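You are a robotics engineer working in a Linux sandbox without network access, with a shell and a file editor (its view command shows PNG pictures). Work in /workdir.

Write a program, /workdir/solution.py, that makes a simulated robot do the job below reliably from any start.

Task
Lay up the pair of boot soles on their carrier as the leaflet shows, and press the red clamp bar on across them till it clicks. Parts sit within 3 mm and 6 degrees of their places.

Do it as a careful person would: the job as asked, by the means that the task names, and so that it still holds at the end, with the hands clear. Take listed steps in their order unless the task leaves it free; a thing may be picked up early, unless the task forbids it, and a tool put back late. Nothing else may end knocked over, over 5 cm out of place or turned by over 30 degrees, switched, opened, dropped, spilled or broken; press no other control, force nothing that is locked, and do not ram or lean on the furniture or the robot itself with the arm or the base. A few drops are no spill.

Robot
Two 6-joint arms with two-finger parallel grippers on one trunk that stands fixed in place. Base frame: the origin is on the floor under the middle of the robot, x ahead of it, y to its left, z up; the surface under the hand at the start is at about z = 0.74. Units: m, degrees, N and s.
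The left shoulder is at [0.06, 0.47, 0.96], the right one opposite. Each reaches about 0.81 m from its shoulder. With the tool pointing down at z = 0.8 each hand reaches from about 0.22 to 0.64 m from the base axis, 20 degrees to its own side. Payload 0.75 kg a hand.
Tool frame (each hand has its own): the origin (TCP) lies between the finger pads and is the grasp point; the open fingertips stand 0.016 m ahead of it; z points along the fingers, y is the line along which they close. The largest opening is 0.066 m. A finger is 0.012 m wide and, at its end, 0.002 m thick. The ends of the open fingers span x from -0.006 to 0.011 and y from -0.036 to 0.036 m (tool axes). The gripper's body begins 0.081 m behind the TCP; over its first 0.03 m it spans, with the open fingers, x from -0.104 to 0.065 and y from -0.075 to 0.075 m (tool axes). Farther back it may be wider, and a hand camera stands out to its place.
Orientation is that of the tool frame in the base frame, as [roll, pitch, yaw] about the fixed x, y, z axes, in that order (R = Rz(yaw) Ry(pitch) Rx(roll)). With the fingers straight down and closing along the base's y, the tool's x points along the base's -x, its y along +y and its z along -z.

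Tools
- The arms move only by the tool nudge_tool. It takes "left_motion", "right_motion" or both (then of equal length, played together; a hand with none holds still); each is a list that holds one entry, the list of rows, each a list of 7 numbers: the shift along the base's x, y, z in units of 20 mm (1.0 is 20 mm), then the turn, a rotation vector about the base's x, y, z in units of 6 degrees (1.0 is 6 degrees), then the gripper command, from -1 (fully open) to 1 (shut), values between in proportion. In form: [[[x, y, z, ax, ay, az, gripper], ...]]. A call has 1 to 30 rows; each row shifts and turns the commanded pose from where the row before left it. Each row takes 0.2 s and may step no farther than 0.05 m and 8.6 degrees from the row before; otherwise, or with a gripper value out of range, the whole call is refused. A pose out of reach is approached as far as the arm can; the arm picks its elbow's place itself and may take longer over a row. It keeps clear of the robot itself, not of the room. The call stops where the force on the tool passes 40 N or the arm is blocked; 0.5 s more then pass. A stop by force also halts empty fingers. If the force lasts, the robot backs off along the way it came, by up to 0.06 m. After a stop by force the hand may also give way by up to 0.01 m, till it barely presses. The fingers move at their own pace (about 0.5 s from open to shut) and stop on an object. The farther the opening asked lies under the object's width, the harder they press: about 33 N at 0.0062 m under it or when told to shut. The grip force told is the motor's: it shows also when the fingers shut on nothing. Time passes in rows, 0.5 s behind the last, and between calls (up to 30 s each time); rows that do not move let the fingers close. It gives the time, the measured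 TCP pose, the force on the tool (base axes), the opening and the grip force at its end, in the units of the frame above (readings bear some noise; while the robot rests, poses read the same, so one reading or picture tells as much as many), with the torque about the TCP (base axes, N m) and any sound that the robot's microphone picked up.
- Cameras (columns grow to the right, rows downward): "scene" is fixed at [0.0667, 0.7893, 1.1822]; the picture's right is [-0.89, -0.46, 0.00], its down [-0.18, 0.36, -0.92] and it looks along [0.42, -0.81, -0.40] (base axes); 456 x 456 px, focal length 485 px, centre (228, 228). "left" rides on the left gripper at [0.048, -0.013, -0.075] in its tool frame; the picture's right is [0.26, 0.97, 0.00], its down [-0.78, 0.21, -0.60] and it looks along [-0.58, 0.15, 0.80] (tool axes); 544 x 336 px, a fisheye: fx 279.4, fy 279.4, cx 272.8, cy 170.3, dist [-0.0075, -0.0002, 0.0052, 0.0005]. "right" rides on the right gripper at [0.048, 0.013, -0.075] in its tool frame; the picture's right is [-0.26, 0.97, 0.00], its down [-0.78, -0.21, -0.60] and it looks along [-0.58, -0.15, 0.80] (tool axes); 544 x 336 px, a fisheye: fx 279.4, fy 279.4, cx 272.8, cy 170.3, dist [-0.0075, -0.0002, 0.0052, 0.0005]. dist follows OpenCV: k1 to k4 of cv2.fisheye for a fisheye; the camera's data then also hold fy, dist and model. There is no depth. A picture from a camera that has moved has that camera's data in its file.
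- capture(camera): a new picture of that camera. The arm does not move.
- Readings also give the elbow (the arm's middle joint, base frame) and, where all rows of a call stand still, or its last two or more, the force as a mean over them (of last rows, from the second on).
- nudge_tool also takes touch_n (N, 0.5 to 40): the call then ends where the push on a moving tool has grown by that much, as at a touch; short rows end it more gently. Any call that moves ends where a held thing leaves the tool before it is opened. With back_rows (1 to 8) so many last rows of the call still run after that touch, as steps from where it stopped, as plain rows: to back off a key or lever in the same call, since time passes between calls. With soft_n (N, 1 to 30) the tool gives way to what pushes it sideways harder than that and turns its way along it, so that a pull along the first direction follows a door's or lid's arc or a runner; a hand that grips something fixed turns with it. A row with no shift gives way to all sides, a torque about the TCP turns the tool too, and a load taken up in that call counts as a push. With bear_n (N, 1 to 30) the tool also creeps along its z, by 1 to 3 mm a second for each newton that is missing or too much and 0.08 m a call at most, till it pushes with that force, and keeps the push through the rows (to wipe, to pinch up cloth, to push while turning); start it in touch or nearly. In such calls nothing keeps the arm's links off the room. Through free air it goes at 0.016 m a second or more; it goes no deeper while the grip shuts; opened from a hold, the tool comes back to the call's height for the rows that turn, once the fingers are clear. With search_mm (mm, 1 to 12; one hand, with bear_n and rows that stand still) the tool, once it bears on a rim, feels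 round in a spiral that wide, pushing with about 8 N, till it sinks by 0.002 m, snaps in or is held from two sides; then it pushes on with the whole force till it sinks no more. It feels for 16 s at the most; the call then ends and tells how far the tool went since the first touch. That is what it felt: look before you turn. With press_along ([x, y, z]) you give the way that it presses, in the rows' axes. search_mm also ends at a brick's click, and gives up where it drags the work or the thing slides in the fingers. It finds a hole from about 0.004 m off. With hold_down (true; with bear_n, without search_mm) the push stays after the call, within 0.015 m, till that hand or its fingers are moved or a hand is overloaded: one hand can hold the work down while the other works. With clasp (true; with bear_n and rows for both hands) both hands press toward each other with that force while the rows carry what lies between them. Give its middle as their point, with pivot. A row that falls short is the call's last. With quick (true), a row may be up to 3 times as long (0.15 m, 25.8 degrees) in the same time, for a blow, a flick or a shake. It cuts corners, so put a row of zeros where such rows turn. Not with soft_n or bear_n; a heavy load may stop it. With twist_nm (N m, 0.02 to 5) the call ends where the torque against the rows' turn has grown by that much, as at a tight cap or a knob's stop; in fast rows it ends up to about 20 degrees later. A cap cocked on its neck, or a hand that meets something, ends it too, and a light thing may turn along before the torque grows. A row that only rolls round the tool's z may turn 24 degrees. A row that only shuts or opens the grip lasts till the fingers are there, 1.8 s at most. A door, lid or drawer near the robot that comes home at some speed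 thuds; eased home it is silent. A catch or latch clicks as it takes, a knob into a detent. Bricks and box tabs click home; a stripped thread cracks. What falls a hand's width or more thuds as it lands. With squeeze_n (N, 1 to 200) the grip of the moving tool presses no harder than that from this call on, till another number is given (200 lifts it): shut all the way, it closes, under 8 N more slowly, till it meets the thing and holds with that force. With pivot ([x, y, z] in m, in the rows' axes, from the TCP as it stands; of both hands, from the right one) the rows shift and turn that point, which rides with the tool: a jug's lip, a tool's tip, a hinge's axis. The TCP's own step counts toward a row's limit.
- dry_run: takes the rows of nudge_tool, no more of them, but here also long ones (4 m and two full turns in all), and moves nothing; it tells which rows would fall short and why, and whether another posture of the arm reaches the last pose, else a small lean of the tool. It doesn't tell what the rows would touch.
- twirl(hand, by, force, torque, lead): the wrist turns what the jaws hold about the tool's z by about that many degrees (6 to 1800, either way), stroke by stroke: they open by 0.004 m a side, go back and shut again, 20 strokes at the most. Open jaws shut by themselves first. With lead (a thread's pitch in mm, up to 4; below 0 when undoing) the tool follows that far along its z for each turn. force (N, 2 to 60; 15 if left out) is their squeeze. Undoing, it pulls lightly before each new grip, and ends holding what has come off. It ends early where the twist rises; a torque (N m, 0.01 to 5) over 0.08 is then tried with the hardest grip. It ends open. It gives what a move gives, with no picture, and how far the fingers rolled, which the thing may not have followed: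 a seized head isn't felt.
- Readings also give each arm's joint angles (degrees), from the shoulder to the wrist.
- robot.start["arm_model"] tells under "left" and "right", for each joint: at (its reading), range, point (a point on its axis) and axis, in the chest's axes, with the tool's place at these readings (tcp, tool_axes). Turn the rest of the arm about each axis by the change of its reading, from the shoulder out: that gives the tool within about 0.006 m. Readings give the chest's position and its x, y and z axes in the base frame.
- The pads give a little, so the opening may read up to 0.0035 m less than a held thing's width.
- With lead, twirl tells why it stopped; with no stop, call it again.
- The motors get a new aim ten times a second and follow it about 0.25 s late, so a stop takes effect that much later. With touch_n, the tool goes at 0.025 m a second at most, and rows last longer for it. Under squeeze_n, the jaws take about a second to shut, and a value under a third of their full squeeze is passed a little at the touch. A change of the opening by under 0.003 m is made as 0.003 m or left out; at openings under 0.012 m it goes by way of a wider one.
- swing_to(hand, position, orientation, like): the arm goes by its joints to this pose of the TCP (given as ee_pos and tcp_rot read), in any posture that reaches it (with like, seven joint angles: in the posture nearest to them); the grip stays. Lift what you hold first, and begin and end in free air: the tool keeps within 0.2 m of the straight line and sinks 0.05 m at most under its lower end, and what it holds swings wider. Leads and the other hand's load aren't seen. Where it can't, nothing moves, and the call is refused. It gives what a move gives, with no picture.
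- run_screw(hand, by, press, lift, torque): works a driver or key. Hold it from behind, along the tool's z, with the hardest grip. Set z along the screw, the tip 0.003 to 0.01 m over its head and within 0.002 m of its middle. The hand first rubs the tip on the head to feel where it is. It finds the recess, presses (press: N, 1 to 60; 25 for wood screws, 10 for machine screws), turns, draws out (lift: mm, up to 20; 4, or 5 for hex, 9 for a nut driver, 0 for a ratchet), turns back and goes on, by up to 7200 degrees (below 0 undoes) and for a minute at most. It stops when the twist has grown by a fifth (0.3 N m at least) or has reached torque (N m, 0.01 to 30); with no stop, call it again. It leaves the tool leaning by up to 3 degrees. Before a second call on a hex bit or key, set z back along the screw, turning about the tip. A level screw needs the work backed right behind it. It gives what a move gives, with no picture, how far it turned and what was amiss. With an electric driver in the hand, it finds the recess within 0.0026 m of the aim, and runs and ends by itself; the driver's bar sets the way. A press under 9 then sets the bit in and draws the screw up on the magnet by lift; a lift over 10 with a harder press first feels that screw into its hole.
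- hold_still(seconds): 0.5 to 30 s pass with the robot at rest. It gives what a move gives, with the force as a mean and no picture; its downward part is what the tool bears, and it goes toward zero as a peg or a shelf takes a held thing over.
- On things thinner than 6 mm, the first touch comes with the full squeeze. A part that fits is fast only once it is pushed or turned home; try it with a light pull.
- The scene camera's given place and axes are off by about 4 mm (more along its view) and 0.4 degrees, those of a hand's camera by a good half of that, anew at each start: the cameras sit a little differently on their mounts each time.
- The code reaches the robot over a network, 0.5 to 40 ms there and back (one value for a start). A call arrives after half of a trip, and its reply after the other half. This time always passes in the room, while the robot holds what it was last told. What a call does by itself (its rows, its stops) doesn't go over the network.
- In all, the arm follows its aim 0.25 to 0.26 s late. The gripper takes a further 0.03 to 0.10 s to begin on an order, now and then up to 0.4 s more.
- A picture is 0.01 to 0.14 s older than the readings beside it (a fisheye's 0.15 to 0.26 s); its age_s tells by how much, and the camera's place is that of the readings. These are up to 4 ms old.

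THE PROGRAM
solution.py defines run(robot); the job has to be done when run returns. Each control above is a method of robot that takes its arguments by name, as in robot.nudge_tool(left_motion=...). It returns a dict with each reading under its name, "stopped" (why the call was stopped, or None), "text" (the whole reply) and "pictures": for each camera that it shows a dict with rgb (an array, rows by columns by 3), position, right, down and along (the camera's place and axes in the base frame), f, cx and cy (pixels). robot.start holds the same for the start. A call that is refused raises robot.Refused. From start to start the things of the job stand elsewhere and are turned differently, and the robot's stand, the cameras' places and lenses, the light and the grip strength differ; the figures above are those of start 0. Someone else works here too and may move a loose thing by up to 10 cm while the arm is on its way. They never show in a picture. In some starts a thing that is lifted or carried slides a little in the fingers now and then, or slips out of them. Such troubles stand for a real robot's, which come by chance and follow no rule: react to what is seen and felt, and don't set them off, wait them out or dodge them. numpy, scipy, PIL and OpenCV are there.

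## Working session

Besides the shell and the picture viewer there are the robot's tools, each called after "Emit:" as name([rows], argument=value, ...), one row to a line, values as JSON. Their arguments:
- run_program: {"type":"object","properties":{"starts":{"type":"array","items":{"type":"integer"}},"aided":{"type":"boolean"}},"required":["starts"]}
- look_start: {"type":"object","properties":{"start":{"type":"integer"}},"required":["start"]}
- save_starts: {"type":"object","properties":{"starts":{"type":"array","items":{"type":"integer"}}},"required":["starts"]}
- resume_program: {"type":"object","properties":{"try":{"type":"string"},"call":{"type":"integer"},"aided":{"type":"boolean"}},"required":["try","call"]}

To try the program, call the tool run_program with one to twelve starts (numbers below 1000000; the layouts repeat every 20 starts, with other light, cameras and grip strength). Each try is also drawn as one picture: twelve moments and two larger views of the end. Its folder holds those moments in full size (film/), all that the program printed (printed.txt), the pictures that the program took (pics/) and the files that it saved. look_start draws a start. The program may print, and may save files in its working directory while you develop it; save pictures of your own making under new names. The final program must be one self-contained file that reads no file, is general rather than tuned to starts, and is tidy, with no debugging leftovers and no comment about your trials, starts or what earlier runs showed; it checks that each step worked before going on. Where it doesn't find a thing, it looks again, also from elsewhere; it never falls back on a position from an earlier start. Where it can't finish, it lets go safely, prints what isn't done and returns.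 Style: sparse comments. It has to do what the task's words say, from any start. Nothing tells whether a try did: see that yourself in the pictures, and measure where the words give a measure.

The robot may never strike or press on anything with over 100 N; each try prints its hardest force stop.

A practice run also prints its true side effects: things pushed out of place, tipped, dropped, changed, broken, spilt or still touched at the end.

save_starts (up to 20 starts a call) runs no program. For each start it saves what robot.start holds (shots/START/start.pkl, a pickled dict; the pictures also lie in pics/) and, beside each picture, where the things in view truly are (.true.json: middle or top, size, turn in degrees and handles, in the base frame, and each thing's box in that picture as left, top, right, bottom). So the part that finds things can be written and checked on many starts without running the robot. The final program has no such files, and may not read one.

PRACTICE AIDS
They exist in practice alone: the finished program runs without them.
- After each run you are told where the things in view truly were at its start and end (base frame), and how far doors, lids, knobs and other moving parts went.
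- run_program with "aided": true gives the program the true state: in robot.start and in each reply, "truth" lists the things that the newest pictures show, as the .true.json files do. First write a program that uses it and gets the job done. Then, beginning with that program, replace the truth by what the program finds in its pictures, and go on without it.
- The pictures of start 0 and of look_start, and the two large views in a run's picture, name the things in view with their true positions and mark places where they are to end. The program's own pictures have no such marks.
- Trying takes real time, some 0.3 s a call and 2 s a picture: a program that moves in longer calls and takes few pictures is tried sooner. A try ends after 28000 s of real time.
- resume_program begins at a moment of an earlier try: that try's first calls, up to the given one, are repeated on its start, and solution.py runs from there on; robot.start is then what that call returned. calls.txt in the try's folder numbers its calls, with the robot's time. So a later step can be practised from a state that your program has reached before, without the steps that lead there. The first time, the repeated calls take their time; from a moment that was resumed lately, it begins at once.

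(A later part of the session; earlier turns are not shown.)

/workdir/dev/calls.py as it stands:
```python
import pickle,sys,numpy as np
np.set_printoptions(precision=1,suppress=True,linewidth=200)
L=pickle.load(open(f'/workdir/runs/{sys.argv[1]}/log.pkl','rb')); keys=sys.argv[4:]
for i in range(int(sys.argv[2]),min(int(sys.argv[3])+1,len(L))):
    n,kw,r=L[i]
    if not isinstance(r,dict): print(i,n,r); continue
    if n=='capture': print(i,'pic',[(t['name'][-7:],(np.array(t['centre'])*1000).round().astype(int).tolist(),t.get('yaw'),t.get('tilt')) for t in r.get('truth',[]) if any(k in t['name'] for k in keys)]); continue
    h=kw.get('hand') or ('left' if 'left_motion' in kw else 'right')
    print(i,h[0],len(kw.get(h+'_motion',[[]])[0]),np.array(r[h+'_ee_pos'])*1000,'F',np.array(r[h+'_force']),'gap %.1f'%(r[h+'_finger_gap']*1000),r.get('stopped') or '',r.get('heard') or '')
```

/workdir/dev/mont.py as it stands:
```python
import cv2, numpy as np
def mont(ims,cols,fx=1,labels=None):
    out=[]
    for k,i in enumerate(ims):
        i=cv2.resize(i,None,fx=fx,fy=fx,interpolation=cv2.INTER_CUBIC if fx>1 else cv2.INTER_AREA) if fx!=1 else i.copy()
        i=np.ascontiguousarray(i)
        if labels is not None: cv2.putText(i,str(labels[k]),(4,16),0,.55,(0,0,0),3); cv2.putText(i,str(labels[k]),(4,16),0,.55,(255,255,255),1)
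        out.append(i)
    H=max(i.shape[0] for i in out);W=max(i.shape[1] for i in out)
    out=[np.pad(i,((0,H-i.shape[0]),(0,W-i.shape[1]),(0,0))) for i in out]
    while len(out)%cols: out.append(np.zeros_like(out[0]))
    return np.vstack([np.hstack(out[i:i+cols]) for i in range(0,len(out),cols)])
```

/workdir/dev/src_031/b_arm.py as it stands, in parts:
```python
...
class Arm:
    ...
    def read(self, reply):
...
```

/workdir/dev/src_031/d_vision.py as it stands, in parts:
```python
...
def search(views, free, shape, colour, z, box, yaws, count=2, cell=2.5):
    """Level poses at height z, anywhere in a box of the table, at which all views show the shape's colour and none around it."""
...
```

```bash
cd /workdir; cat src/h_lay.py
```

```text
# ---------------------------------------------------------------- the job


class Job(Bench):
    shaken = clicked = False
    reviewed = None
    drawn = np.zeros(2)

    def plan(self, part, *options):
        """The room left for the things around the boards is cut down only where there is no other way."""
        for daring in (0, 25, 50):
            choice = plan(part, self.cal.carrier(), self.cal.desk(), self.relief(part, daring), *options)
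            if np.isfinite(choice[0]):
                break
        return choice

    def approach(self, part):
        """Choose hand and grasp, and measure the part anew from just over it. Gives None if it sits in its place."""
        for _ in range(5):
            if part.pose is None:
                self.find(part)
            if part.seated:
                return None
            if part.stout and 60 < tilt(part.pose) < 120:
                self.topple(part)
                continue
            cost, hand, grasp, _, _ = self.plan(part)
            note('plan', None, None, None, None, (part.name, hand, round(cost, 1), round(np.degrees(np.arctan2(grasp[2, 0], -grasp[2, 2])))))  #dbg
            if np.isinf(cost):
                self.find(part)
                break
            self.use(hand)
            before = part.pose
            self.arms[hand].set_grip(66)
            over = shift(z=45) @ grasp if grasp[2, 0] > 0 else grasp @ shift(z=45 / grasp[2, 2])
            self.travel(hand, ik(hand, before @ over)[0])
            view = self.look(hand)
            moved = [other for other in self.known(part) if self.gone(other, view)]
            for other in moved:
                note('GONE', None, None, None, None, other.name)  #dbg
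                self.find(other)
            if moved:
                continue
            fit = self.refine(part, [view], before, 8)
            # a part that lies tilted can seem nearer than it is
            if (apply(fit.T, part.shape.centre) - apply(before, part.shape.centre))[2] > 4.5:
                fit = self.refine(part, [view], before, 8, 0.05)
            if fit.worth < 0.5:
                part.shun(grasp)
                self.find(part)
                continue
            part.pose = fit.T @ turn(2, (heading(before) - heading(fit.T)) * (len(part.turns) > 2))
            if tilt(part.pose) < 3.5:
                part.pose = levelled(part.pose, part.shape.centre)
            if norm(gap_between(part.pose @ grasp, before @ grasp)[:3]) < 12:
                return hand, grasp
        raise Trouble(f'there is no way to take the {part.name}')

    def pick(self, part, hand, grasp):
        grasp = shift(z=-min(part.fumbles, 2)) @ grasp
        arm, goal, tip = self.arms[hand], part.pose @ grasp, shift(*FINGERTIP)
        arm.jaws(part.opening)
        self.line(hand, part.pose @ shift(z=part.shape.centre[2] * 2 + 12 - apply(grasp, FINGERTIP)[2]) @ grasp, goal, free=True)
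        lift = 0
        for _ in range(3 * (part.width > 5)):
            high = (self.tool(hand) @ tip - goal @ tip)[2, 3]
            if -2.2 < high < 1.1:
                break
            lift -= 0.5 * np.clip(high, -3, 3)
            self.line(hand, shift(z=9) @ goal, shift(z=lift) @ goal)
        note('at', None, None, None, None, gap_between(self.tool(hand) @ tip, goal @ tip))  #dbg
        off = gap_between(inv(goal @ tip) @ self.tool(hand) @ tip, np.eye(4))
        part.fumbles += 1
        arm.jaws(0)
        note('shut', None, None, None, None, (arm.opening, arm.reply[hand + '_gripper_force']))  #dbg
        if not max(0.7 * part.width - 4, 0.5) < arm.opening < part.width + 6:
            self.let_go(hand, part.opening)
            raise Trouble(f'the fingers missed the {part.name}')
        self.hold, part.fumbles = Hold(part, arm, grasp @ shift(off[0], 0, off[2])), 0
        self.line(hand, shift(z=25) @ self.tool(hand), free=True)
        self.look(hand)

    def descend(self, seat, brink, sink, tolerance):
        """Bring the held part straight down over a pose. Trial strokes that stop short of the brink show how far the arm strays."""
        hold, hand, foot = self.hold, self.hold.hand, self.hold.shape.foot
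        middle = shift(*hold.part.shape.centre[:2])
        lies = lambda: inv(seat) @ self.tool(hand) @ inv(hold.grasp)
        for stroke in range(6):
            if stroke:
                self.line(hand, shift(z=max(brink + 12 - lies()[2, 3], 5)) @ self.tool(hand))
            stop = seat @ middle @ level(*hold.aim + [0, 0, brink + 4, 0]) @ inv(middle) @ hold.grasp
            self.line(hand, shift(z=max(lies()[2, 3] - brink - 7, 3)) @ stop, stop)
            miss = np.r_[(inv(middle) @ lies() @ middle)[:3, 3] - [0, 0, brink + 4], heading(lies())]
            note('dry', None, None, None, None, miss)  #dbg
            change = -miss.clip(-3, 3) * [0.7, 0.7, 0.4, 0.7]
            hold.aim += change
            if norm((apply(lies(), foot) - foot)[:, :2]).max() < tolerance + 0.1 * stroke:
                break
        self.run_through(hand, shift(z=(sink - brink - 4 + change[2]) * np.array([0.35, 0.65, 0.9, 1])) @ stop, False, True)

    def lower(self, goal, final):
        """Set the held part down at a pose in the carrier's frame, trying anew while it lands on the brink of its seat.

        Tells whether it may be let go there."""
        hold, hand, part = self.hold, self.hold.hand, self.hold.part
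        relief, target, ways = self.relief(part), self.cal.carrier() @ goal, circle(1, 24).T
        fingers_touch = -relief.clearance(apply(target @ hold.grasp, hand_points(part.opening)), 2)
        depth = part.depth * final
        sink = np.clip(fingers_touch, -0.5, 3) if not depth else {'clamp bar': 2, 'forefoot pad': 1.5}.get(part.kind, 0.5)
        hover = max(depth + 10, 6 - relief.clearance(apply(target, part.shape.points), 6))
        self.travel(hand, ik(hand, shift(z=hover) @ target @ hold.grasp)[0])
        hold.aim[:] = 0
        for attempt in range(7):
            if attempt:
                self.line(hand, shift(z=max(depth + 10 - foot[:, 2].min(), 8)) @ self.tool(hand))
            before = self.look(hand)
            if len(part.turns) > 2:
                goal = goal @ turn(2, heading(inv(before.carrier @ goal) @ part.pose))
            probe = shift(*circle(part.play, 5)[2 * attempt % 5] * (attempt > 1) * bool(depth))
            self.descend(before.carrier @ goal @ probe, depth, sink, 0.55 * part.play if final else 9)
            self.cal.loosen(0.5)
            view = self.look(hand)
            if final and before.lost and view.lost:
                raise Trouble('the carrier is not seen where it was')
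            foot = apply(inv(view.carrier @ goal) @ part.pose, hold.shape.foot)
            overhang = ((foot[:, :2] @ ways).max(0) - (part.shape.foot[:, :2] @ ways).max(0)).max()
            note('poke', None, None, None, None, np.r_[foot.mean(0)[:2] - hold.shape.foot.mean(0)[:2], heading(inv(view.carrier @ goal) @ part.pose), overhang, foot[:, 2].min(), foot[:, 2].max(), self.arms[hand].force[2]])  #dbg
            down = foot[:, 2].max() < depth - 1.2 and foot[:, 2].mean() < depth + sink - 3.1 if depth else foot[:, 2].mean() < sink + 5
            if not final or down and overhang < part.play + 1.5 * bool(depth) + 0.2 * attempt:
                return True
        return part.kind != 'clamp bar' and (part.width > 5 or foot[:, 2].max() < 7.5)

    def let_go(self, hand, opening):
        """Fingers that are wedged between a part and its pocket shut again and rise a little before they open."""
        arm = self.arms[hand]
        arm.rest()
        arm.jaws(opening)
        for _ in range(3):
            if arm.opening > opening - 5:
                break
            arm.jaws(0)
            self.line(hand, shift(z=3) @ self.tool(hand))
            arm.jaws(opening)
        self.hold = None
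        self.line(hand, shift(z=45) @ self.tool(hand), free=True)
        self.arms[hand].jaws(66)
        self.cal.loosen(1)

    def put(self):
        """Take the held part to its place or to a station; tells whether it was left at its place."""
        hand, part = self.hold.hand, self.hold.part
        for aside in (False, True):
            cost, _, _, goal, final = self.plan(part, (hand, self.hold.grasp), aside)
            note('put', None, None, None, None, (round(cost, 1), final))  #dbg
            if np.isfinite(cost) and self.lower(inv(self.cal.carrier()) @ goal, final):
                self.let_go(hand, part.opening)
                if aside and not final:
                    raise Trouble(f'the {part.name} does not go in')
                return final
        raise Trouble(f'there is no way to put the {part.name} down')

    def inspect(self, hand, part):
        views = [self.look(hand)]
        for _ in range(2):
            views.append(self.another_view(hand, apply(part.pose, part.shape.centre), 190, views))
            fit = self.judge(part, [view for view in views if view.located] or views)
            part.pose = fit.T
            if part.seated:
                return
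        if fit.worth <= 0.5:
            self.find(part)

    def lay(self, part):
        """Take a part to its place, by way of stations if need be. Grasps that did not lead there are avoided next time."""
        for leg in range(5):
            choice = self.approach(part)
            if choice is None:
                return
            hand, grasp = choice
            try:
                self.pick(part, hand, grasp)
                if self.put():
                    self.inspect(hand, part)
                    if not part.seated:
                        raise Trouble(f'the {part.name} does not sit in its place')
                elif leg:
                    part.shun(grasp)
            except Trouble:
                part.shun(grasp)
                raise
        if not part.seated:
            raise Trouble(f'the {part.name} cannot be brought to its place')

    def review(self):
        """Look over both soles for parts that have been knocked out of place since."""
        for hand in sorted(SIDE, key=lambda hand: hand != self.busy):
            self.use(hand)
            side, views = SIDE[hand], []
            for x in (-50, 50, 0):
                views.append(self.another_view(hand, apply(self.cal.carrier(), [x, 65 * side, FLOOR]), 240, views))
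            for part in self.parts:
                if part.seated and part.side == side:
                    shown = np.array([[len(covered(view, part.shape, part.colour, part.pose, mask)) for mask in (view.without(self.known(part)), view.free)]
                                      for view in views]).sum(0)
                    if shown[0] > 0.5 * shown[1]:
                        self.judge(part, views)
                    if not part.seated:
                        self.inspect(hand, part)

    def reach(self, spots, opening, yaws=range(0, 360, 15)):
        """Bring a hand over the handiest of some spots in the carrier's frame. Gives the hand and the tool's pose at that spot."""
        k, yaw, lean = (a.ravel() for a in np.meshgrid(range(len(spots)), yaws, np.arange(-40, 41, 5)))
        tools = level(*np.array(spots)[k].T, yaw) @ shift(z=5 * abs(np.sin(np.radians(lean)))) @ turn(1, lean) @ DOWN @ shift(*-FINGERTIP)
        costs = np.array([awkwardness(hand, self.cal.carrier() @ shift(z=2) @ tools, opening, self.relief()) + (lean / 20) ** 2 for hand in SIDE])
        side, k = np.unravel_index(costs.argmin(), costs.shape)
        hand = list(SIDE)[side]
        note('reach', None, None, None, None, (hand, costs.min(), yaw[k], lean[k]))  #dbg
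        if np.isinf(costs.min()):
            raise Trouble('a spot is out of reach')
        self.use(hand)
        self.arms[hand].set_grip(opening)
        self.travel(hand, ik(hand, self.cal.carrier() @ shift(z=35) @ tools[k])[0])
        view = self.look(hand)
        if view.lost:
            raise Trouble('the carrier is not seen where it was')
        return hand, view.carrier @ tools[k]

    def topple(self, part):
        """Push over a part that stands on its edge, with the back of a finger that rises as it goes."""
        T = inv(self.cal.carrier()) @ part.pose
        middle, across = apply(T, part.shape.centre), unit(T[:2, 2]) * (part.shape.centre[2] + 13)
        spots = lifted(middle[:2] + [across, -across], apply(T, part.shape.points)[:, 2].max() - 12)
        hand, tool = self.reach(spots, 0, np.degrees(np.arctan2(across[1], across[0])) + [90, -90])
        way = unit((apply(part.pose, part.shape.centre) - apply(tool, FINGERTIP)) * [1, 1, 0])
        self.line(hand, tool, *[shift(*ahead * way + [0, 0, up]) @ tool for ahead, up in ((6, 0), (20, 7), (30, 9), (30, 45))])
        self.find(part)

    def slide_carrier(self, way):
        """Move the carrier by its post. The loaded arm falls some millimetres short."""
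        start = self.cal.carrier()
        hand, tool = self.reach([(0, 0, POST - 12)], 36)
        self.line(hand, tool, free=True)
        self.arms[hand].jaws(0)
        note('post', None, None, None, None, (way, self.arms[hand].opening))  #dbg
        if self.arms[hand].opening > 12:
            self.line(hand, shift(*way + 6 * unit(way)) @ self.tool(hand))
            moved = (self.tool(hand) - tool)[:2, 3]
            self.cal.loosen(5, shift(*moved) @ start)
            self.drawn = self.drawn + moved
        self.let_go(hand, 36)
        self.regain_carrier(hand)
        if (self.cal.carrier() - start)[:2, 3] @ unit(way) < norm(way) / 2:
            raise Trouble('the carrier has not come along')

    def place_carrier(self):
        """A carrier at the limit of reach is drawn nearer for the work, and pushed most of the way back before the bar goes on."""
        *layers, bar = self.parts
        away = (self.cal.carrier() - self.cal.desk())[:2, 3]
        if not all(part.seated for part in layers):
            way = min(self.cal.carrier()[0, 3] - 508, 55 + min(away[0], self.drawn[0]))
            if way > 16:
                self.slide_carrier(np.array([-way, 0]))
        elif not bar.seated:
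            # what someone else has moved it by is left as it is
            own = away if norm(away - self.drawn) < 25 else self.drawn
            if norm(own) > 37:
                self.slide_carrier(22 * unit(own) - own)

    def press(self):
        """Push down beside the pin, harder and harder, till the click."""
        top = -self.relief().clearance(apply(self.cal.carrier(), [[0, 10, 0]]))
        hand, tool = self.reach([(0, y, top) for y in (-11, 11)], 0)
        arm = self.arms[hand]
        self.line(hand, shift(z=1) @ tool)
        way = unit(np.r_[0.3 * unit(shoulder(hand)[:2] - tool[:2, 3]), -1])
        arm.heard, arm.astray = '', True
        for force, rows in [(15, 4), (25, 5), (30, 8)] + [(None, 2)] * 4:
            if force:
                arm.nudge([[0, 0, 0, 0, 0, 0, 1]] * rows, bear_n=force, press_along=way.tolist())
            else:
                arm.nudge([[*(0.1 * way).tolist(), 0, 0, 0, 1]] * rows)
            note('pressed', None, None, None, None, (force, arm.force, gap_between(self.tool(hand) @ shift(*FINGERTIP), tool @ shift(*FINGERTIP))[:3], arm.heard))  #dbg
            self.clicked = 'snap' in arm.heard or 'click' in arm.heard
            if self.clicked or arm.reply['stopped']:
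                break
        arm.withdraw()
        arm.jaws(66)
        self.regain_carrier(hand)
        self.inspect(hand, self.parts[-1])
        if not self.clicked:
            raise Trouble('the clamp bar has not clicked')

    def free_hands(self):
        """Back off from any stop, and put what is held back where it was taken. Gives that part."""
        hold = self.hold
        if hold:
            hold.part.pose = self.tool(hold.hand) @ inv(hold.grasp)
        for arm in self.arms.values():
            if arm.astray:
                arm.withdraw()
        if hold and self.arms[hold.hand].opening > 0.5:
            self.travel(hold.hand, ik(hold.hand, shift(z=20) @ hold.origin @ hold.grasp)[0])
            self.line(hold.hand, shift(z=1.5) @ hold.origin @ hold.grasp)
            hold.part.pose = hold.origin
            self.let_go(hold.hand, hold.part.opening)
        self.hold = None
        return hold and hold.part

    def recover(self):
        dropped, before = self.free_hands(), self.cal.carrier()
        self.arms[self.busy].set_grip(66)
        if dropped:
            self.reviewed = None
            self.find(dropped)
        if any(self.cal.x):
            self.regain_carrier(self.busy)
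        moved = norm((self.cal.carrier() - before)[:2, 3])
        for part in self.known():
            if not part.seated and moved > 3 and self.from_place(part, part.pose) < min(moved, 20) + 6:
                self.inspect(self.busy, part)
        self.shaken = False

    def persist(self, tries, step, *arguments):
        for tries_left in reversed(range(tries)):
            try:
                if self.shaken:
                    self.recover()
                return step(*arguments)
            except (Trouble, self.robot.Refused) as trouble:
                note('TROUBLE', None, None, None, None, trouble)  #dbg
                self.shaken = True
                if not tries_left:
                    raise

    def advance(self):
        """Do the first thing that is still to do. The soles are looked over before the insoles and the bar go on."""
        part = next((part for part in self.parts if not part.seated), None)
        if self.clicked:
            return
        if part is None:
            self.press()
        elif part.kind in ('insole', 'clamp bar') and self.reviewed != part.kind:
            self.review()
            self.reviewed = part.kind
        else:
            self.lay(part)

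    def work(self):
        for hand in SIDE:
            self.arms[hand].sync(parked(hand))
        for views in [self.persist(3, self.survey, hand) for hand in SIDE]:
            self.take_stock(views)
        for part in self.parts:
            if part.pose is None:
                self.persist(3, self.find, part)
            self.blocks += spacers(part) * (part.kind == 'insole')
        for _ in range(40):
            with contextlib.suppress(Trouble):
                self.persist(2, self.place_carrier)
            self.persist(8, self.advance)
        self.use(None)


def run(robot):
    job = Job(robot)
    try:
        job.work()
    except (Trouble, robot.Refused) as trouble:
        print(f'Stopped: {trouble}.')
        with contextlib.suppress(Trouble, robot.Refused):
            job.free_hands()
            job.use(None)
    undone = [f'lay the {part.name}' for part in job.parts if not part.seated] + ['press the clamp bar on'] * (not job.clicked)
    print('Not done: ' + ', '.join(undone) if undone else 'Both soles are laid up and the clamp bar has clicked.')
```

```bash
cd /workdir; cat dev/n.sh; ls runs 2>/dev/null | tail -15; ls | head -40; dev/n.sh 031_start161 200 400 200 | head -120
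```

```text
#!/bin/bash
# n.sh run from to width : condensed notes
grep -v ' carrier sh\| held sh\| held wide\| shut \| put \| at  ' /workdir/runs/$1/notes.txt | awk -v a=${2:-37} -v b=${3:-9999} '$1+0>=a && $1+0<=b' | sed 's/ t[0-9]* / /; s/  */ /g; s/\[ /[/' | cut -c1-${4:-110}
030_start158
030_start177
030_start197
031_start144
031_start155
031_start156
031_start159
031_start161
031_start163
031_start166
031_start168
031_start173
031_start178
031_start217
031_start237
build.sh
dev
kin0.py
pics
runs
shots
solution.py
src
start0
v
204 right shank sh0.93 n220 [0.55 0.05 0.42 -0.06 -0.01 -0.03 0.93 0.06]
204 inspect [0.55 0.05 0.42 -0.06 -0.01 -0.03 0.93]
204 plan left forefoot pad left 5.8 25
207 left forefoot pad sh0.91 n96 [0.96 0.06 1.56 -0.06 -0. -0.02 0.91 0.1 ]
216 dry [-0.03 0.28 0.43 0.01]
218 poke [0.6 -0.3 -0.19 0.34 1.79 2.05 0. ]
222 plan left forefoot pad left 2.4 40
226 left forefoot pad sh0.91 n96 [0.81 0.45 -0.4 0.1 0.21 0.33 0.91 0.1 ]
230 TEXT stopped in row 2 (left hand): the held thing left the tool; the commanded pose is now the measured one 
230 TROUBLE the left arm stopped: stopped in row 2 (left hand): the held thing left the tool; the commanded pose is now the measured one
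234 plan left forefoot pad left 3.8 40
236 GONE left toe guard
242 left toe guard sh0.93 n374 [-1.04 -0.4 -2.14 7.48 7.32 4.29 0.93 10.46]
242 left toe guard sh0.93 n374 [-3.53 -2.89 6.84 7.42 7.33 4.29 0.93 10.43]
242 left toe guard sh0.56 n381 [1.89 -4.14 -0.75 0.37 0.93 12.48 0.56 0.99]
247 left toe guard sh0.83 n357 [0.35 0.21 1.45 0.23 0.46 0.01 0.83 10.93]
247 plan left forefoot pad left 3.9 40
249 left forefoot pad sh0.25 n96 [7.97 -2.03 0.56 0.01 -0.07 2.85 0.1 0.07]
255 left forefoot pad sh0.86 n288 [0.51 0.76 1.83 -0.53 0.21 -3.12 0.86 0.57]
255 left forefoot pad sh0.68 n288 [0.3 0.11 0.85 -0.64 0.12 -3.43 0.68 0.65]
255 left forefoot pad sh0.86 n288 [-1.96 -1.55 10.3 -0.53 0.27 6.99 0.86 0.6 ]
260 left forefoot pad sh0.94 n192 [0.02 0.76 -0.18 0.41 0.28 -0.05 0.94 0.52]
260 left forefoot pad sh0.48 n192 [-4.78 4.69 -2.17 0.62 0.46 4.72 0.48 91.05]
260 plan left forefoot pad left 6.4 40
262 left forefoot pad sh0.90 n96 [-0.27 0.38 0.18 -0. 0.19 0.21 0.9 0.71]
270 dry [-0.95 -0.31 -0.17 0.11]
272 dry [0.92 0.27 2.94 -0.04]
274 dry [0.05 0.9 0.09 0.35]
276 dry [0.58 -1.58 0.02 -0.24]
278 dry [-0.56 0.36 -0.95 -0.11]
280 poke [0.35 0.6 -0.37 0.61 3.04 3.4 0.9 ]
287 left forefoot pad sh0.89 n192 [-0.42 -0.24 -0.21 -0.73 -1.15 -0.22 0.89 1.37]
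287 inspect [-0.42 -0.24 -0.21 -0.73 -1.15 -0.22 0.89]
287 plan right forefoot pad right 1.7 25
291 right forefoot pad sh0.92 n96 [0.87 0.2 -1.07 0.22 -0.07 0.36 0.92 0.14]
300 dry [0.8 -0.18 2.27 0.18]
302 dry [-0.1 1.12 4.27 0.04]
304 dry [-0.15 -1.62 -0.6 -0.19]
306 dry [-1.5 -0.4 -4.33 0.09]
308 dry [1.52 0.91 2.06 0.04]
310 dry [-1.49 -0.27 -1.93 0.09]
312 poke [-0.45 0.1 -0.09 0.08 2.34 2.49 -0.6 ]
319 right forefoot pad sh0.83 n192 [-0.06 0.19 1.09 0.03 0.13 0.03 0.83 0.13]
319 inspect [-0.06 0.19 1.09 0.03 0.13 0.03 0.83]
319 plan left heel counter left 0.5 10
322 left heel counter sh0.79 n146 [2.44 1.71 0.01 0.03 0.37 2.79 0.79 0.15]
331 dry [-1. -0.43 2.79 0.19]
333 dry [0.27 0.34 1.04 -0.07]
335 poke [0.02 0.61 -0.2 0.68 1.27 1.72 1.4 ]
342 left heel counter sh0.91 n223 [0.25 -0.18 -0.29 0.02 -0.51 -0.17 0.91 0.51]
342 inspect [0.25 -0.18 -0.29 0.02 -0.51 -0.17 0.91]
342 plan right heel counter right 0.5 10
346 right heel counter sh0.85 n153 [0.82 0.15 -0.86 -0.27 -0.16 0.32 0.85 0.32]
355 dry [0.17 0.31 0.53 -0.19]
357 poke [-0.3 1.68 -0.42 1.87 5.75 6.3 1.4 ]
360 dry [0.44 1.24 -0.82 0.15]
362 dry [0.86 0.71 0.34 0.21]
364 dry [1.62 0.31 -0.29 -0.32]
366 dry [-0.59 -0.11 -0.15 -0.17]
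368 poke [-2.18 -0.62 -0. 2.27 2.41 2.82 -1. ]
375 right heel counter sh0.85 n221 [1.29 -0.51 0.22 -0.78 0.7 3.59 0.85 1.05]
375 inspect [1.29 -0.51 0.22 -0.78 0.7 3.59 0.85]
375 plan left toe guard left inf -50
383 left toe guard sh0.88 n374 [0.61 -4.5 -1.53 6.66 7.59 4.12 0.88 10.09]
383 left toe guard sh0.71 n382 [-2.7 -1.25 5.4 1.48 3.25 4.26 0.71 3.57]
383 left toe guard sh0.53 n380 [-0.51 -0.78 1.34 0.24 0.67 9.09 0.53 0.71]
388 left toe guard sh0.83 n355 [0.07 0.44 0.93 0.4 0.17 0.17 0.83 10.48]
388 TROUBLE there is no way to take the left toe guard
390 plan left toe guard left inf -50
397 left toe guard sh0.90 n378 [0.12 -2.54 0.3 6.92 7.5 4.11 0.9 10.2 ]
397 left toe guard sh0.89 n378 [-4.88 0. 8.91 6.62 7.1 4.14 0.89 9.71]
397 left toe guard sh0.68 n377 [0.07 -0.64 -7.02 10.98 6.22 5.04 0.68 12.61]
```

```bash
cd /workdir; cat src/a_geom.py src/b_arm.py; cat dev/tplan.py
```

```text
"""Lay up a pair of boot soles on their carrier and press the clamp bar on. Lengths in mm, angles in degrees."""
import contextlib
import copy

import cv2
import numpy as np
from scipy.interpolate import CubicSpline
from scipy.ndimage import gaussian_filter1d
from scipy.spatial.transform import Rotation

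# ---------------------------------------------------------------- geometry


def turn(axis, angle):
    a = np.radians(angle)
    i, j = (axis + 1) % 3, (axis + 2) % 3
    T = np.zeros(np.shape(a) + (4, 4))
    T[..., axis, axis] = T[..., 3, 3] = 1
    T[..., i, i] = T[..., j, j] = np.cos(a)
    T[..., j, i] = np.sin(a)
    T[..., i, j] = -np.sin(a)
    return T


def shift(x=0, y=0, z=0):
    T = np.zeros(np.broadcast(x, y, z).shape + (4, 4)) + np.eye(4)
    T[..., 0, 3], T[..., 1, 3], T[..., 2, 3] = x, y, z
    return T


def level(x, y, z, yaw):
    return shift(x, y, z) @ turn(2, yaw)


def pose(R, p):
    T = shift(*p)
    T[:3, :3] = R
    return T


def inv(T):
    return np.linalg.inv(T)


def apply(T, X):
    return np.asarray(X) @ np.swapaxes(T[..., :3, :3], -1, -2) + (T[..., None, :3, 3] if T.ndim > 2 else T[:3, 3])


def twist(d):
    return pose(Rotation.from_rotvec(d[3:], degrees=True).as_matrix(), d[:3])


def gap_between(A, B):
    """Shift and rotation vector that take B to A, in the common frame."""
    return np.r_[A[:3, 3] - B[:3, 3], Rotation.from_matrix(A[:3, :3] @ B[:3, :3].T).as_rotvec(degrees=True)]


def heading(T):
    return np.degrees(np.arctan2(T[..., 1, 0], T[..., 0, 0]))


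def tilt(T):
    return np.degrees(np.arccos(np.clip(T[..., 2, 2], -1, 1)))


def levelled(T, point):
    return level(*apply(T, point), heading(T)) @ shift(*-point)


def wrap(a, period=360):
    return (a + period / 2) % period - period / 2


def norm(v):
    return np.linalg.norm(v, axis=-1)


def unit(v):
    return v / (norm(v)[..., None] + 1e-12)


# ---------------------------------------------------------------- kinematics

SIDE = {'left': 1, 'right': -1}
UPPER, KINK, FORE, HAND = 305.85, 11.227, 300.0, 199.8
DOWN = turn(1, 180)


def shoulder(hand):
    return np.array([60, 470 * SIDE[hand], 960.0])


def links(hand, q):
    """Frames at the six joints, then the tool's."""
    q = np.moveaxis(np.asarray(q, float), -1, 0)
    F = [shift(*shoulder(hand)) @ turn(2, q[0])]
    F.append(F[-1] @ turn(1, q[1] + KINK))
    F.append(F[-1] @ shift(z=UPPER) @ turn(1, q[2] - KINK))
    F.append(F[-1] @ shift(z=FORE) @ turn(2, q[3]))
    F.append(F[-1] @ turn(1, q[4]))
    F.append(F[-1] @ turn(2, q[5]))
    return F + [F[-1] @ shift(z=HAND)]


def fk(hand, q):
    return links(hand, q)[-1]


def ik(hand, T, straightest=1.0):
    """Joint angles, and by how much the wrist falls short with the elbow no straighter than given."""
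    W = T[..., :3, 3] - HAND * T[..., :3, 2] - shoulder(hand)
    waist = np.degrees(np.arctan2(W[..., 1], W[..., 0]))
    longest = np.sqrt(UPPER ** 2 + FORE ** 2 + 2 * UPPER * FORE * np.cos(np.radians(straightest)))
    bend = np.arccos((np.minimum(norm(W), longest) ** 2 - UPPER ** 2 - FORE ** 2) / (2 * UPPER * FORE))
    upper = np.degrees(np.arctan2(norm(W[..., :2]), W[..., 2]) - np.arctan2(FORE * np.sin(bend), UPPER + FORE * np.cos(bend)))
    M = turn(1, -upper - np.degrees(bend)) @ turn(2, -waist) @ T
    wrist = np.degrees([np.arctan2(M[..., 1, 2], M[..., 0, 2]), np.arccos(np.clip(M[..., 2, 2], -1, 1)), np.arctan2(M[..., 2, 1], -M[..., 2, 0])])
    return np.stack([waist, upper - KINK, np.degrees(bend) + KINK, *wrist], -1), np.maximum(norm(W) - longest, 0)


def joint_axes(F):
    return np.array([f[:3, k] for f, k in zip(F, (2, 1, 1, 2, 1, 2))]), np.array([f[:3, 3] for f in F[:6]])


def jacobian(hand, q, point=(0, 0, 0)):
    """Shift of a point of the tool and turn of the tool for one degree of each joint."""
    F = links(hand, q)
    axes, origins = joint_axes(F)
    return np.vstack([np.radians(np.cross(axes, apply(F[-1], point) - origins)).T, axes.T])


def gravity(hand, q):
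    """Torque of the arm's own weight at each joint, N m."""
    F = links(hand, q)
    axes, origins = joint_axes(F)
    torque = np.zeros(6)
    for mass, link, centre in ((0.79, 1, (0, 0, 208)), (0.85, 2, (0, 0, 186)), (0.9, 5, (-12, 0, 75))):
        torque[:link + 1] += (np.cross(apply(F[link], centre) - origins, [0, 0, -9.81e-3 * mass]) * axes).sum(1)[:link + 1]
    return torque


# ---------------------------------------------------------------- one soft arm


class Trouble(Exception):
    pass


class Arm:
    """Drives one arm in read joint angles, allowing for the sag and the friction of its joints."""
    SAG = np.array([0, -0.1, 0.35, 0, 0.05, 0]), np.array([0, 0.165, 0, 1.2, 0.3, -2.0])
    BAND = np.array([0.12, 0.5, 0.28, 0.14, 0.17, 0.22]), np.array([0, 0.072, 0, 0, 0, 0])

    def __init__(self, robot, hand):
        self.robot, self.hand = robot, hand
        self.grip, self.trim, self.heard = -1.0, np.zeros(6), ''
        self.read(robot.start)
        self.aim, self.goal, self.astray = self.q, self.q, True

    def read(self, reply):
        h = self.hand
        self.reply = reply
        self.heard += str(reply.get('heard') or '')
        self.opening = reply[h + '_finger_gap'] * 1000
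        self.force = np.array(reply[h + '_force'])
        T = pose(Rotation.from_euler('xyz', reply[h + '_tcp_rot'], degrees=True).as_matrix(), np.array(reply[h + '_ee_pos']) * 1000)
        q = np.array(reply[h + '_joint angles'])[[0, 1, 3, 4, 5, 6]] * np.where([1, 0, 0, 1, 0, 1], -SIDE[h], 1)
        weight = np.r_[[1 / 0.08 ** 2] * 3, [1 / 0.04 ** 2] * 3]
        J = jacobian(h, q)
        self.q = q + np.linalg.solve(J.T * weight @ J + np.eye(6) / 0.04 ** 2, J.T * weight @ gap_between(T, fk(h, q)))

    def sync(self, q):
        """An absolute move, after which the commanded pose is known."""
        aim = q - self.spring(q)[0]
        T = fk(self.hand, aim)
        angles = Rotation.from_matrix(T[:3, :3]).as_euler('xyz', degrees=True)
        self.read(self.robot.swing_to(hand=self.hand, position=(T[:3, 3] / 1000).tolist(), orientation=angles.tolist()))
        self.aim, self.astray = aim, False

    def withdraw(self):
        self.nudge([[0, 0, 0.7, 0, 0, 0, self.grip]] * 5)
        self.sync(ik(self.hand, fk(self.hand, self.q), 25)[0].clip(-170, 170))

    def spring(self, q):
        torque = gravity(self.hand, q)
        return self.SAG[0] + self.SAG[1] * torque + self.trim, self.BAND[0] + self.BAND[1] * abs(torque)

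    def send(self, aims, **options):
        rows = []
        for aim in aims:
            start, count = self.aim, 0
            while True:
                count += 1
                T = fk(self.hand, np.linspace(start, aim, count + 1))
                steps = np.array([gap_between(b, a) for a, b in zip(T, T[1:])])
                if norm(steps[:, :3]).max() < 48 and norm(steps[:, 3:]).max() < 8.4:
                    break
            rows += [[*(d / [20, 20, 20, 6, 6, 6]).tolist(), float(self.grip)] for d in steps]
            self.aim = np.array(aim)
        for k in range(0, len(rows), 30):
            self.nudge(rows[k:k + 30], **options)
            if self.reply['stopped']:
                self.astray = True
                raise Trouble(f"the {self.hand} arm stopped: {self.reply['stopped']}")

    def nudge(self, rows, **options):
        self.read(self.robot.nudge_tool(**{self.hand + '_motion': [rows]}, **options))

    def follow(self, path, free, onward):
        """Run through joint angles, one row each; then take the tension out so that the arm does not creep.

        Free moves show the sag. An onward move starts from where the last one was meant to end, and so keeps its error."""
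        path = np.vstack([self.goal if onward else self.q, path])
        aims, way, self.goal = [], np.zeros(6), path[-1]
        for a, b in zip(path, path[1:]):
            sag, band = self.spring(a)
            new = np.where(abs(b - a) > 0.02, np.sign(b - a), way)
            if not aims or new[1] != way[1]:
                aims.append(a - sag + 0.8 * band * new)
            way = new
            sag, band = self.spring(b)
            aims.append(b - sag + band * way)
        self.send(aims + [aims[-1]] * 2 + [path[-1] - sag])
        if free:
            self.trim += 0.25 * (self.q - path[-1]).clip(-0.5, 0.5) * (np.ptp(path, axis=0) > 1)

    def rest(self):
        self.send([self.q - self.spring(self.q)[0]])

        self.grip = float(np.clip(1 - opening / 33, -1, 1))

    def jaws(self, opening):
        self.set_grip(opening)
        self.send([self.aim] * 2)
exec(open('/workdir/dev/lib.py').read())
def truth_layout(s):
    tr={}
    for f in glob.glob(f'/workdir/shots/{s}/**/*.true.json',recursive=True):
        d=json.load(open(f)); d=d if isinstance(d,list) else d.get('things',d)
        for t in d: tr[(t['name'],tuple(t['centre']))]=t
    c=[t for t in tr.values() if t['name']=='sole carrier'][0]; C=shift(c['centre'][0]*1000,c['centre'][1]*1000,0); out={}
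    for t in tr.values():
        n=KIND.get(t['name'],t['name'])
        if n not in SHAPES: continue
        p=np.array(t['centre'])*1000; side='left ' if p[1]>C[1,3] else 'right '
        yaw=t['yaw']+90+(180 if n=='heel counter' else 0)+(-90 if n=='clamp bar' else 0)
        T=level(*p,yaw)@shift(*-SHAPES[n].centre); T[2,3]=SPACERS if 'insole' in n else BOARD
        out[n if 'insole' in n or 'bar' in n else side+n]=T
    return C,out
def lean(g): return np.degrees(np.arctan2(g[2,0],-g[2,2]))
if __name__=='__main__':
  parts=[Part(k,s) for k in PLACES for s in (1,-1)]+[Part('clamp bar',0)]
  print([len(p.grasps) for p in parts],len(hand_points(20)))
  for a in sys.argv[1:]:
    s,pull=map(int,(a+':0').split(':')[:2]); D,tr=truth_layout(s); C=shift(-pull)@D; o=[]; t=time.time()
    for p in parts: p.pose=tr.get(p.name)
    BL=[x for p in parts[10:12] if p.pose is not None for x in spacers(p)]
    for p in parts:
        if p.pose is None: o.append('?'); p.pose=C@p.place; continue
        R=Relief(fixtures(C,D)+BL+[x for q in parts if q is not p and q.pose is not None for x in patches(q.shape.cells,q.pose)],BOARD); w=''
        for k in range(4):
            c,h,g,goal,final=plan(p,C,D,R)
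            if k==0: w='%.1f'%c
            if not np.isfinite(c): break
            w+='%s%.0f'%(h[0],lean(g)); p.pose=goal
            if final: break
        o.append(w); p.pose=C@p.place
    print(s,C[:2,3].astype(int),' '.join(o),'%.0fs'%(time.time()-t),flush=True)
```

```bash
cd /workdir; python3 - <<'E'
import pickle,glob
s=pickle.load(open(glob.glob('shots/0/start.pkl')[0],'rb'))
import pprint; pprint.pprint(s['arm_model']['left'])
E
cat dev/lib.py | head -40; cat runs/031_start161/printed.txt | tail -5; python3 dev/calls.py 031_start161 224 236 "toe guard" | cut -c1-250
```

```text
{'at': [60.27, 15.67, 0.0, 64.9, -0.03, 100.11, 60.16],
 'axis': [[0.0, 0.0, -1.0],
          [0.8684, 0.4959, 0.0],
          [0.0, 0.0, 0.0],
          [0.8684, 0.4959, 0.0],
          [-0.4892, 0.8566, -0.1637],
          [0.8683, 0.496, 0.0005],
          [0.0054, -0.0106, 0.9999]],
 'point': [[0.06, 0.47, -0.048],
           [0.06, 0.47, 0.0],
           [0.06, 0.47, 0.0],
           [0.1286, 0.3498, 0.2728],
           [0.2265, 0.1785, 0.3055],
           [0.2754, 0.0928, 0.3219],
           [0.2748, 0.094, 0.2171]],
 'range': [[-175.0, 175.0],
           [-104.0, 70.0],
           [0.0, 0.0],
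           [2.0, 178.0],
           [-175.0, 175.0],
           [-105.0, 126.0],
           [-175.0, 175.0]],
 'slides': [False, False, False, False, False, False, False],
 'tcp': [0.2744, 0.095, 0.1221],
 'tool_axes': [[-1.0, 0.0009, 0.0046],
               [0.001, 0.9999, 0.0106],
               [-0.0046, 0.0106, -0.9999]]}
import glob, pickle, json, sys, time
for f in sorted(glob.glob('/workdir/src/[a-y]_*.py')): exec(compile(open(f).read(),f,'exec'))
exec(open('/workdir/dev/mont.py').read())
np.set_printoptions(precision=2,suppress=True,linewidth=190)
TRACE=[]
class FakeRobot:
    def __init__(s,r): s.start=r
def oldviews(run):
    out=[]
    for l in pickle.load(open(f'/workdir/runs/{run}/log.pkl','rb')):
        if l[0]!='cap': continue
        if l[1]=='scene': out.append(None); continue
        v=View(l[2],Arm(FakeRobot(l[3]),l[1])); v.truth=l[4]; v.tag=l[5] if len(l)>5 else ''; out.append(v)
    return out
def canvas(v,fx=1.5,shade=True):
    im=v.rgb[...,::-1].copy()
    if shade: im[v.free==0]=im[v.free==0]*.7+[0,0,50]
    return cv2.resize(im.clip(0,255).astype(np.uint8),None,fx=fx,fy=fx,interpolation=cv2.INTER_CUBIC)
def dots(im,v,shape,T,col=(0,0,255),free=None):
    fx=im.shape[1]/544
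    for u in (outline(v,shape,T,v.free if free is None else free)[1]+.5)*fx-.5: cv2.circle(im,(int(u[0]*16),int(u[1]*16)),9,col,-1,cv2.LINE_AA,4)
    return im
KIND={'nylon shank':'shank'}
def survey(s):
    """replay calibration on the survey data; returns views, cal, truth poses in my frame"""
    V=oldviews(f'012_start{s}'); cal=Calibration(); first=True; seen={}
    for i,v in enumerate(V):
        h=v.hand; k=i%7
        if k==0:
            v.T=mount(h); f=lock([v],Fingers(v.opening),'dark',np.eye(4),[4,4,4,0,0,0],[3,3,3,.01,.01,.01],free=[v.frame]); cal.mounts[h]=inv(f.T)@mount(h)
        v.T=cal.camera(v); v.hide_fingers(cal.tool(h,v.q))
        if k==0:
            c=search([v],CARRIER,'light',0,(300,750,-250,250),np.arange(-12,13,3),2)
            f=lock([v],CARRIER,'light',c[0][1],[4,4,0,6,6,0],[20,20,20,5,5,5],tries=6)
            if first: cal.loosen(40,f.T); first=False
        else: f=lock([v],CARRIER,'light',cal.carrier(),[10,10,0,0,0,2],[10,10,5,3,3,3])
        if f.share>.6: cal.update(v,inv(f.T)@v.T)
        if k==1:
            uv=v.project(CARRIER.inside,f.T); ok=sample(v.free,uv)>0; w=np.percentile(sample(v.rgb,uv[ok]),70,axis=0); seen[h]=w
    for v in V: v.T=cal.camera(v); v.sole=seen[v.hand]; v.white=v.sole/v.sole.mean(); v.likeness={}
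Stopped: there is no way to take the left toe guard.
Not done: lay the left toe guard, lay the right toe guard, lay the left insole, lay the right insole, lay the clamp bar, press the clamp bar on
224 l 30 [594.4 190.9 807.1] F [-1.5 -0.1  0.7] gap 65.8  
225 l 13 [597.3 179.9 814.5] F [-0.3  0.5 -0.5] gap 65.8  
226 pic [('e guard', [690, 163, 765], 176.0, 9), ('e guard', [714, -285, 764], -98.0, 16)]
227 l 2 [597.3 179.8 814.7] F [ 0.1  1.2 -0.9] gap 65.8  
228 l 12 [598.2 179.2 771.6] F [-1.4  1.2  0.3] gap 65.8  
229 l 10 [597.  178.5 770.1] F [-1.4  1.6 -0.8] gap 65.8  
230 l 2 [597.5 178.5 770.7] F [-0.9 -0.3 -0.5] gap 0.0 stopped in row 2 (left hand): the held thing left the tool; the commanded pose is now the measured one 
231 l 5 [595.3 179.6 820.2] F [-0.6  0.5 -2.3] gap 0.0  
232 l 0 [595.5 179.5 820.6] F [ 1.8 -0.3 -0.4] gap 0.0  
233 l 21 [531.1  29.  965.4] F [-1.8  0.3 -1.6] gap 65.9  
234 pic [('e guard', [732, 148, 763], 165.0, 10), ('e guard', [714, -285, 764], -98.0, 16)]
235 l 21 [600.3 178.4 818.6] F [-2.   2.6  0.6] gap 65.9  
236 pic [('e guard', [732, 148, 763], 165.0, 10), ('e guard', [714, -285, 764], -98.0, 16)]
```

```bash
cd /workdir; ls runs/031_start161 runs/031_start161/film; python3 dev/replay.py 031_start161 388 2>&1 | tail -3
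```

```text
runs/031_start161:
calls.txt
film
film.png
log.pkl
notes.txt
pics
printed.txt
solution.py

runs/031_start161/film:
00_0s.png
01_48s.png
02_84s.png
03_138s.png
04_203s.png
05_295s.png
06_407s.png
07_571s.png
08_790s.png
09_929s.png
10_1106s.png
11_1289s.png
```

View /workdir/runs/031_start161/film.png

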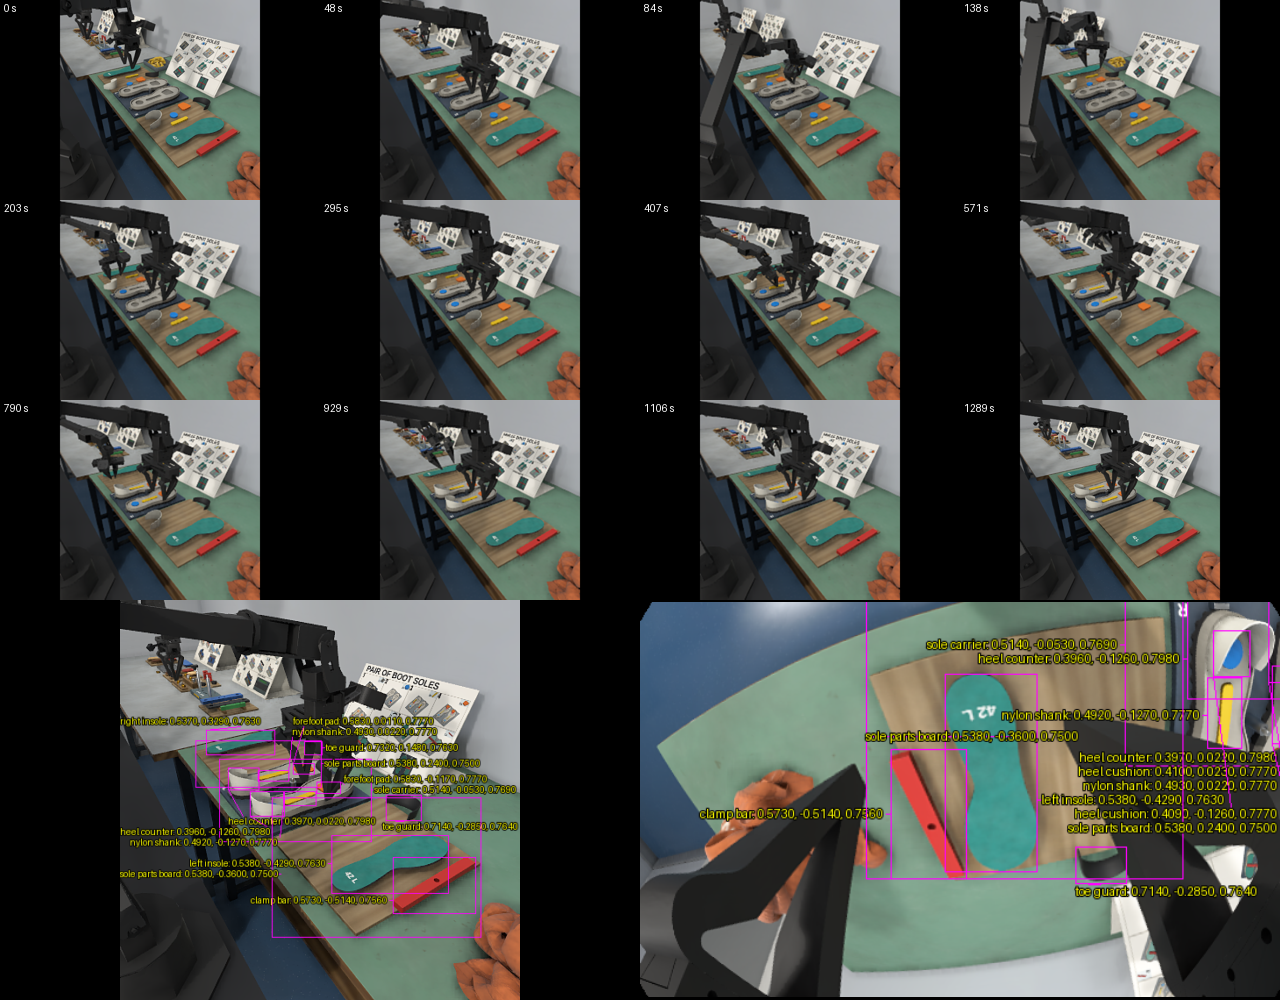

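```bash
cd /workdir; python3 dev/calls.py 031_start161 205 236 "forefoot pad" | cut -c1-250; ls runs/031_start161/pics | sed -n 55,80p
```

```text
205 r 25 [ 363.2 -415.6 1000.1] F [ 0.5 -0.6 -0.7] gap 65.9  
206 l 28 [582.1 157.  813.2] F [-4.4  1.8 -0.7] gap 65.9  
207 pic [('oot pad', [583, 150, 754], -90.0, 0), ('oot pad', [619, -246, 754], -176.0, 0)]
208 l 2 [582.6 156.4 814.5] F [-4.1  1.  -1.2] gap 65.9  
209 l 12 [581.8 155.6 768.9] F [-2.3  0.5  0.4] gap 65.9  
210 l 10 [581.5 156.3 767.6] F [-2.5  0.4  0. ] gap 65.9  
211 l 2 [581.8 156.  768.1] F [-2.3  1.1  0. ] gap 42.6  
212 l 8 [582.4 156.5 791.4] F [ 3.8 -1.8 -0.8] gap 42.6  
213 pic [('oot pad', [584, 150, 778], -90.0, 0), ('oot pad', [619, -246, 754], -176.0, 0)]
214 l 18 [592.5 190.7 778. ] F [ 0.1 -0.1 -0.5] gap 42.6  
215 pic [('oot pad', [598, 186, 763], -60.0, 1), ('oot pad', [619, -246, 754], -176.0, 0)]
216 l 8 [593.6 190.8 771.7] F [ 1.2 -0.8  0.4] gap 42.6  
217 l 8 [593.9 190.5 769.6] F [-0.2  0.3  0. ] gap 42.7  
218 pic [('oot pad', [599, 186, 754], -60.0, 0), ('oot pad', [619, -246, 754], -176.0, 0)]
219 l 1 [594.4 190.  769.6] F [ 2.4 -1.2  1.2] gap 42.6  
220 l 2 [594.5 190.2 769.4] F [ 2.4 -0.6 -0.2] gap 65.8  
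221 l 11 [594.  190.4 812.5] F [-0.9 -0.2 -1.2] gap 65.8  
222 l 2 [594.1 190.4 812.6] F [ 0.1 -0.5 -0.5] gap 65.8  
223 l 30 [588.  203.5 793.6] F [ 5.  -1.8 -1.1] gap 65.8  
224 l 30 [594.4 190.9 807.1] F [-1.5 -0.1  0.7] gap 65.8  
225 l 13 [597.3 179.9 814.5] F [-0.3  0.5 -0.5] gap 65.8  
226 pic [('oot pad', [600, 185, 754], -60.0, 0), ('oot pad', [619, -246, 754], -176.0, 0)]
227 l 2 [597.3 179.8 814.7] F [ 0.1  1.2 -0.9] gap 65.8  
228 l 12 [598.2 179.2 771.6] F [-1.4  1.2  0.3] gap 65.8  
229 l 10 [597.  178.5 770.1] F [-1.4  1.6 -0.8] gap 65.8  
230 l 2 [597.5 178.5 770.7] F [-0.9 -0.3 -0.5] gap 0.0 stopped in row 2 (left hand): the held thing left the tool; the commanded pose is now the measured one 
231 l 5 [595.3 179.6 820.2] F [-0.6  0.5 -2.3] gap 0.0  
232 l 0 [595.5 179.5 820.6] F [ 1.8 -0.3 -0.4] gap 0.0  
233 l 21 [531.1  29.  965.4] F [-1.8  0.3 -1.6] gap 65.9  
234 pic [('oot pad', [645, 198, 754], -43.0, 0), ('oot pad', [619, -246, 754], -176.0, 0)]
235 l 21 [600.3 178.4 818.6] F [-2.   2.6  0.6] gap 65.9  
236 pic [('oot pad', [645, 198, 754], -43.0, 0), ('oot pad', [619, -246, 754], -176.0, 0)]
116_right.json
116_right.png
124_right.json
124_right.png
129_right.json
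129_right.png
132_right.json
132_right.png
136_left.json
136_left.png
139_left.json
139_left.png
141_left.json
141_left.png
143_left.json
143_left.png
147_right.json
147_right.png
149_right.json
149_right.png
153_right.json
153_right.png
155_right.json
155_right.png
157_right.json
157_right.png
```

```bash
cd /workdir; cat > dev/t22.py <<'E'
import glob,re,sys
rows=[]
for f in sorted(glob.glob('/workdir/runs/0[23]*/notes.txt')):
    run=f.split('/')[-2]
    if run<'022': continue
    L=open(f).read().split('\n'); cur=None
    for l in L:
        if ' plan ' in l: cur=l if 'forefoot' in l else None; at=None
        elif cur and re.search(r'\bat\b +\[',l): at=l
        elif cur and at and (' shut ' in l or 'TROUBLE' in l):
            rows.append((run,re.sub(r' +',' ',cur),re.sub(r' +',' ',at[at.index('['):]),re.sub(r' +',' ',l)[-60:])); cur=None
print(len(rows))
for r in rows: print(*r,sep=' | ')
E
python3 dev/t22.py > /tmp/pads.txt; head -5 /tmp/pads.txt; awk -F'|' '{n=split($2,a," "); lean=a[n]; m=split($4,b," "); print lean, b[m-1]}' /tmp/pads.txt | awk '{k=$1; g=($2+0>50)?"wide":($2+0>46)?"46+":($2+0>38)?"38+":($2+0>30)?"30+":"bad"; c[k" "g]++} END{for(i in c) print i,c[i]}' | sort -n | tr '\n' ';'; grep -n "class\|^def \|SHAPES\b" src/c_shapes.py; grep -n "forefoot" src/c_shapes.py
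```

```text
205
022_start61 | 194 t417 plan left forefoot pad left 4.6 -40 | [ 1.03 -0.77 0.24 0.07 0.03 -0.06] | 200 t437 shut 45.6 29.7
022_start61 | 244 t520 plan right forefoot pad right 0.8 20 | [-0.63 0.27 0.89 -0.07 -0.01 -0.05] | 249 t530 shut 45.6 30.6
022_start62 | 166 t380 plan left forefoot pad left 0.7 25 | [-0.66 0.1 -0.02 0.09 0.18 -0.13] | 172 t397 shut 45.400000000000006 31.4
022_start62 | 187 t428 plan right forefoot pad right 1.4 25 | [-1.07 0.41 -1.74 -0.01 0.14 0.03] | 194 t448 shut 45.400000000000006 29.9
-50 46+ 2;-45 38+ 1;-45 46+ 1;-40 38+ 1;-40 46+ 1; bad 1;10 38+ 14;15 38+ 9;20 38+ 25;25 38+ 50;25 bad 4;30 38+ 25;30 46+ 2;30 bad 1;35 38+ 21;35 46+ 1;35 bad 10;40 38+ 11;40 46+ 21;40 bad 4;45 38+ 1;19:def place(kind, side):
26:def spline(points, count, closed=False, cut=0):
35:def horseshoe(half, count, cut=0):
39:def circle(radius, count):
44:def trapezoid(length, rear, front, radius, count):
57:def tangents(P, closed=True):
61:def normals(P, closed=True):
65:def lifted(P, z):
69:class Shape:
103:class Bar(Shape):
111:def slab(outline, height, bevel, slices=1, kind=Shape):
120:class Wall(Shape):
170:def insole(side):
176:SHAPES = {'heel cushion': slab(circle(18.5, 60), 10, 0.7), 'shank': slab(trapezoid(89.3, 17.4, 17.4, 5.8, 110), 10, 0.7),
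183:class Carrier:
217:def fingers(cell, opening):
221:class Fingers:
15:PLACES = {'heel cushion': (-104, 73.96, SUNK, 0), 'shank': (-22.06, 74.38, SUNK, -2.31), 'forefoot pad': (69.29, 64.26, SUNK, -7),
177:          'forefoot pad': slab(trapezoid(51.4, 41.5, 59.5, 10.2, 96), 10, 0.7), 'clamp bar': slab(trapezoid(210, 24, 24, 1, 180), 14, 0.5, kind=Bar),
190:                        'forefoot pad': trapezoid(53.1, 43.1, 61.44, 11.05, 60)}
```

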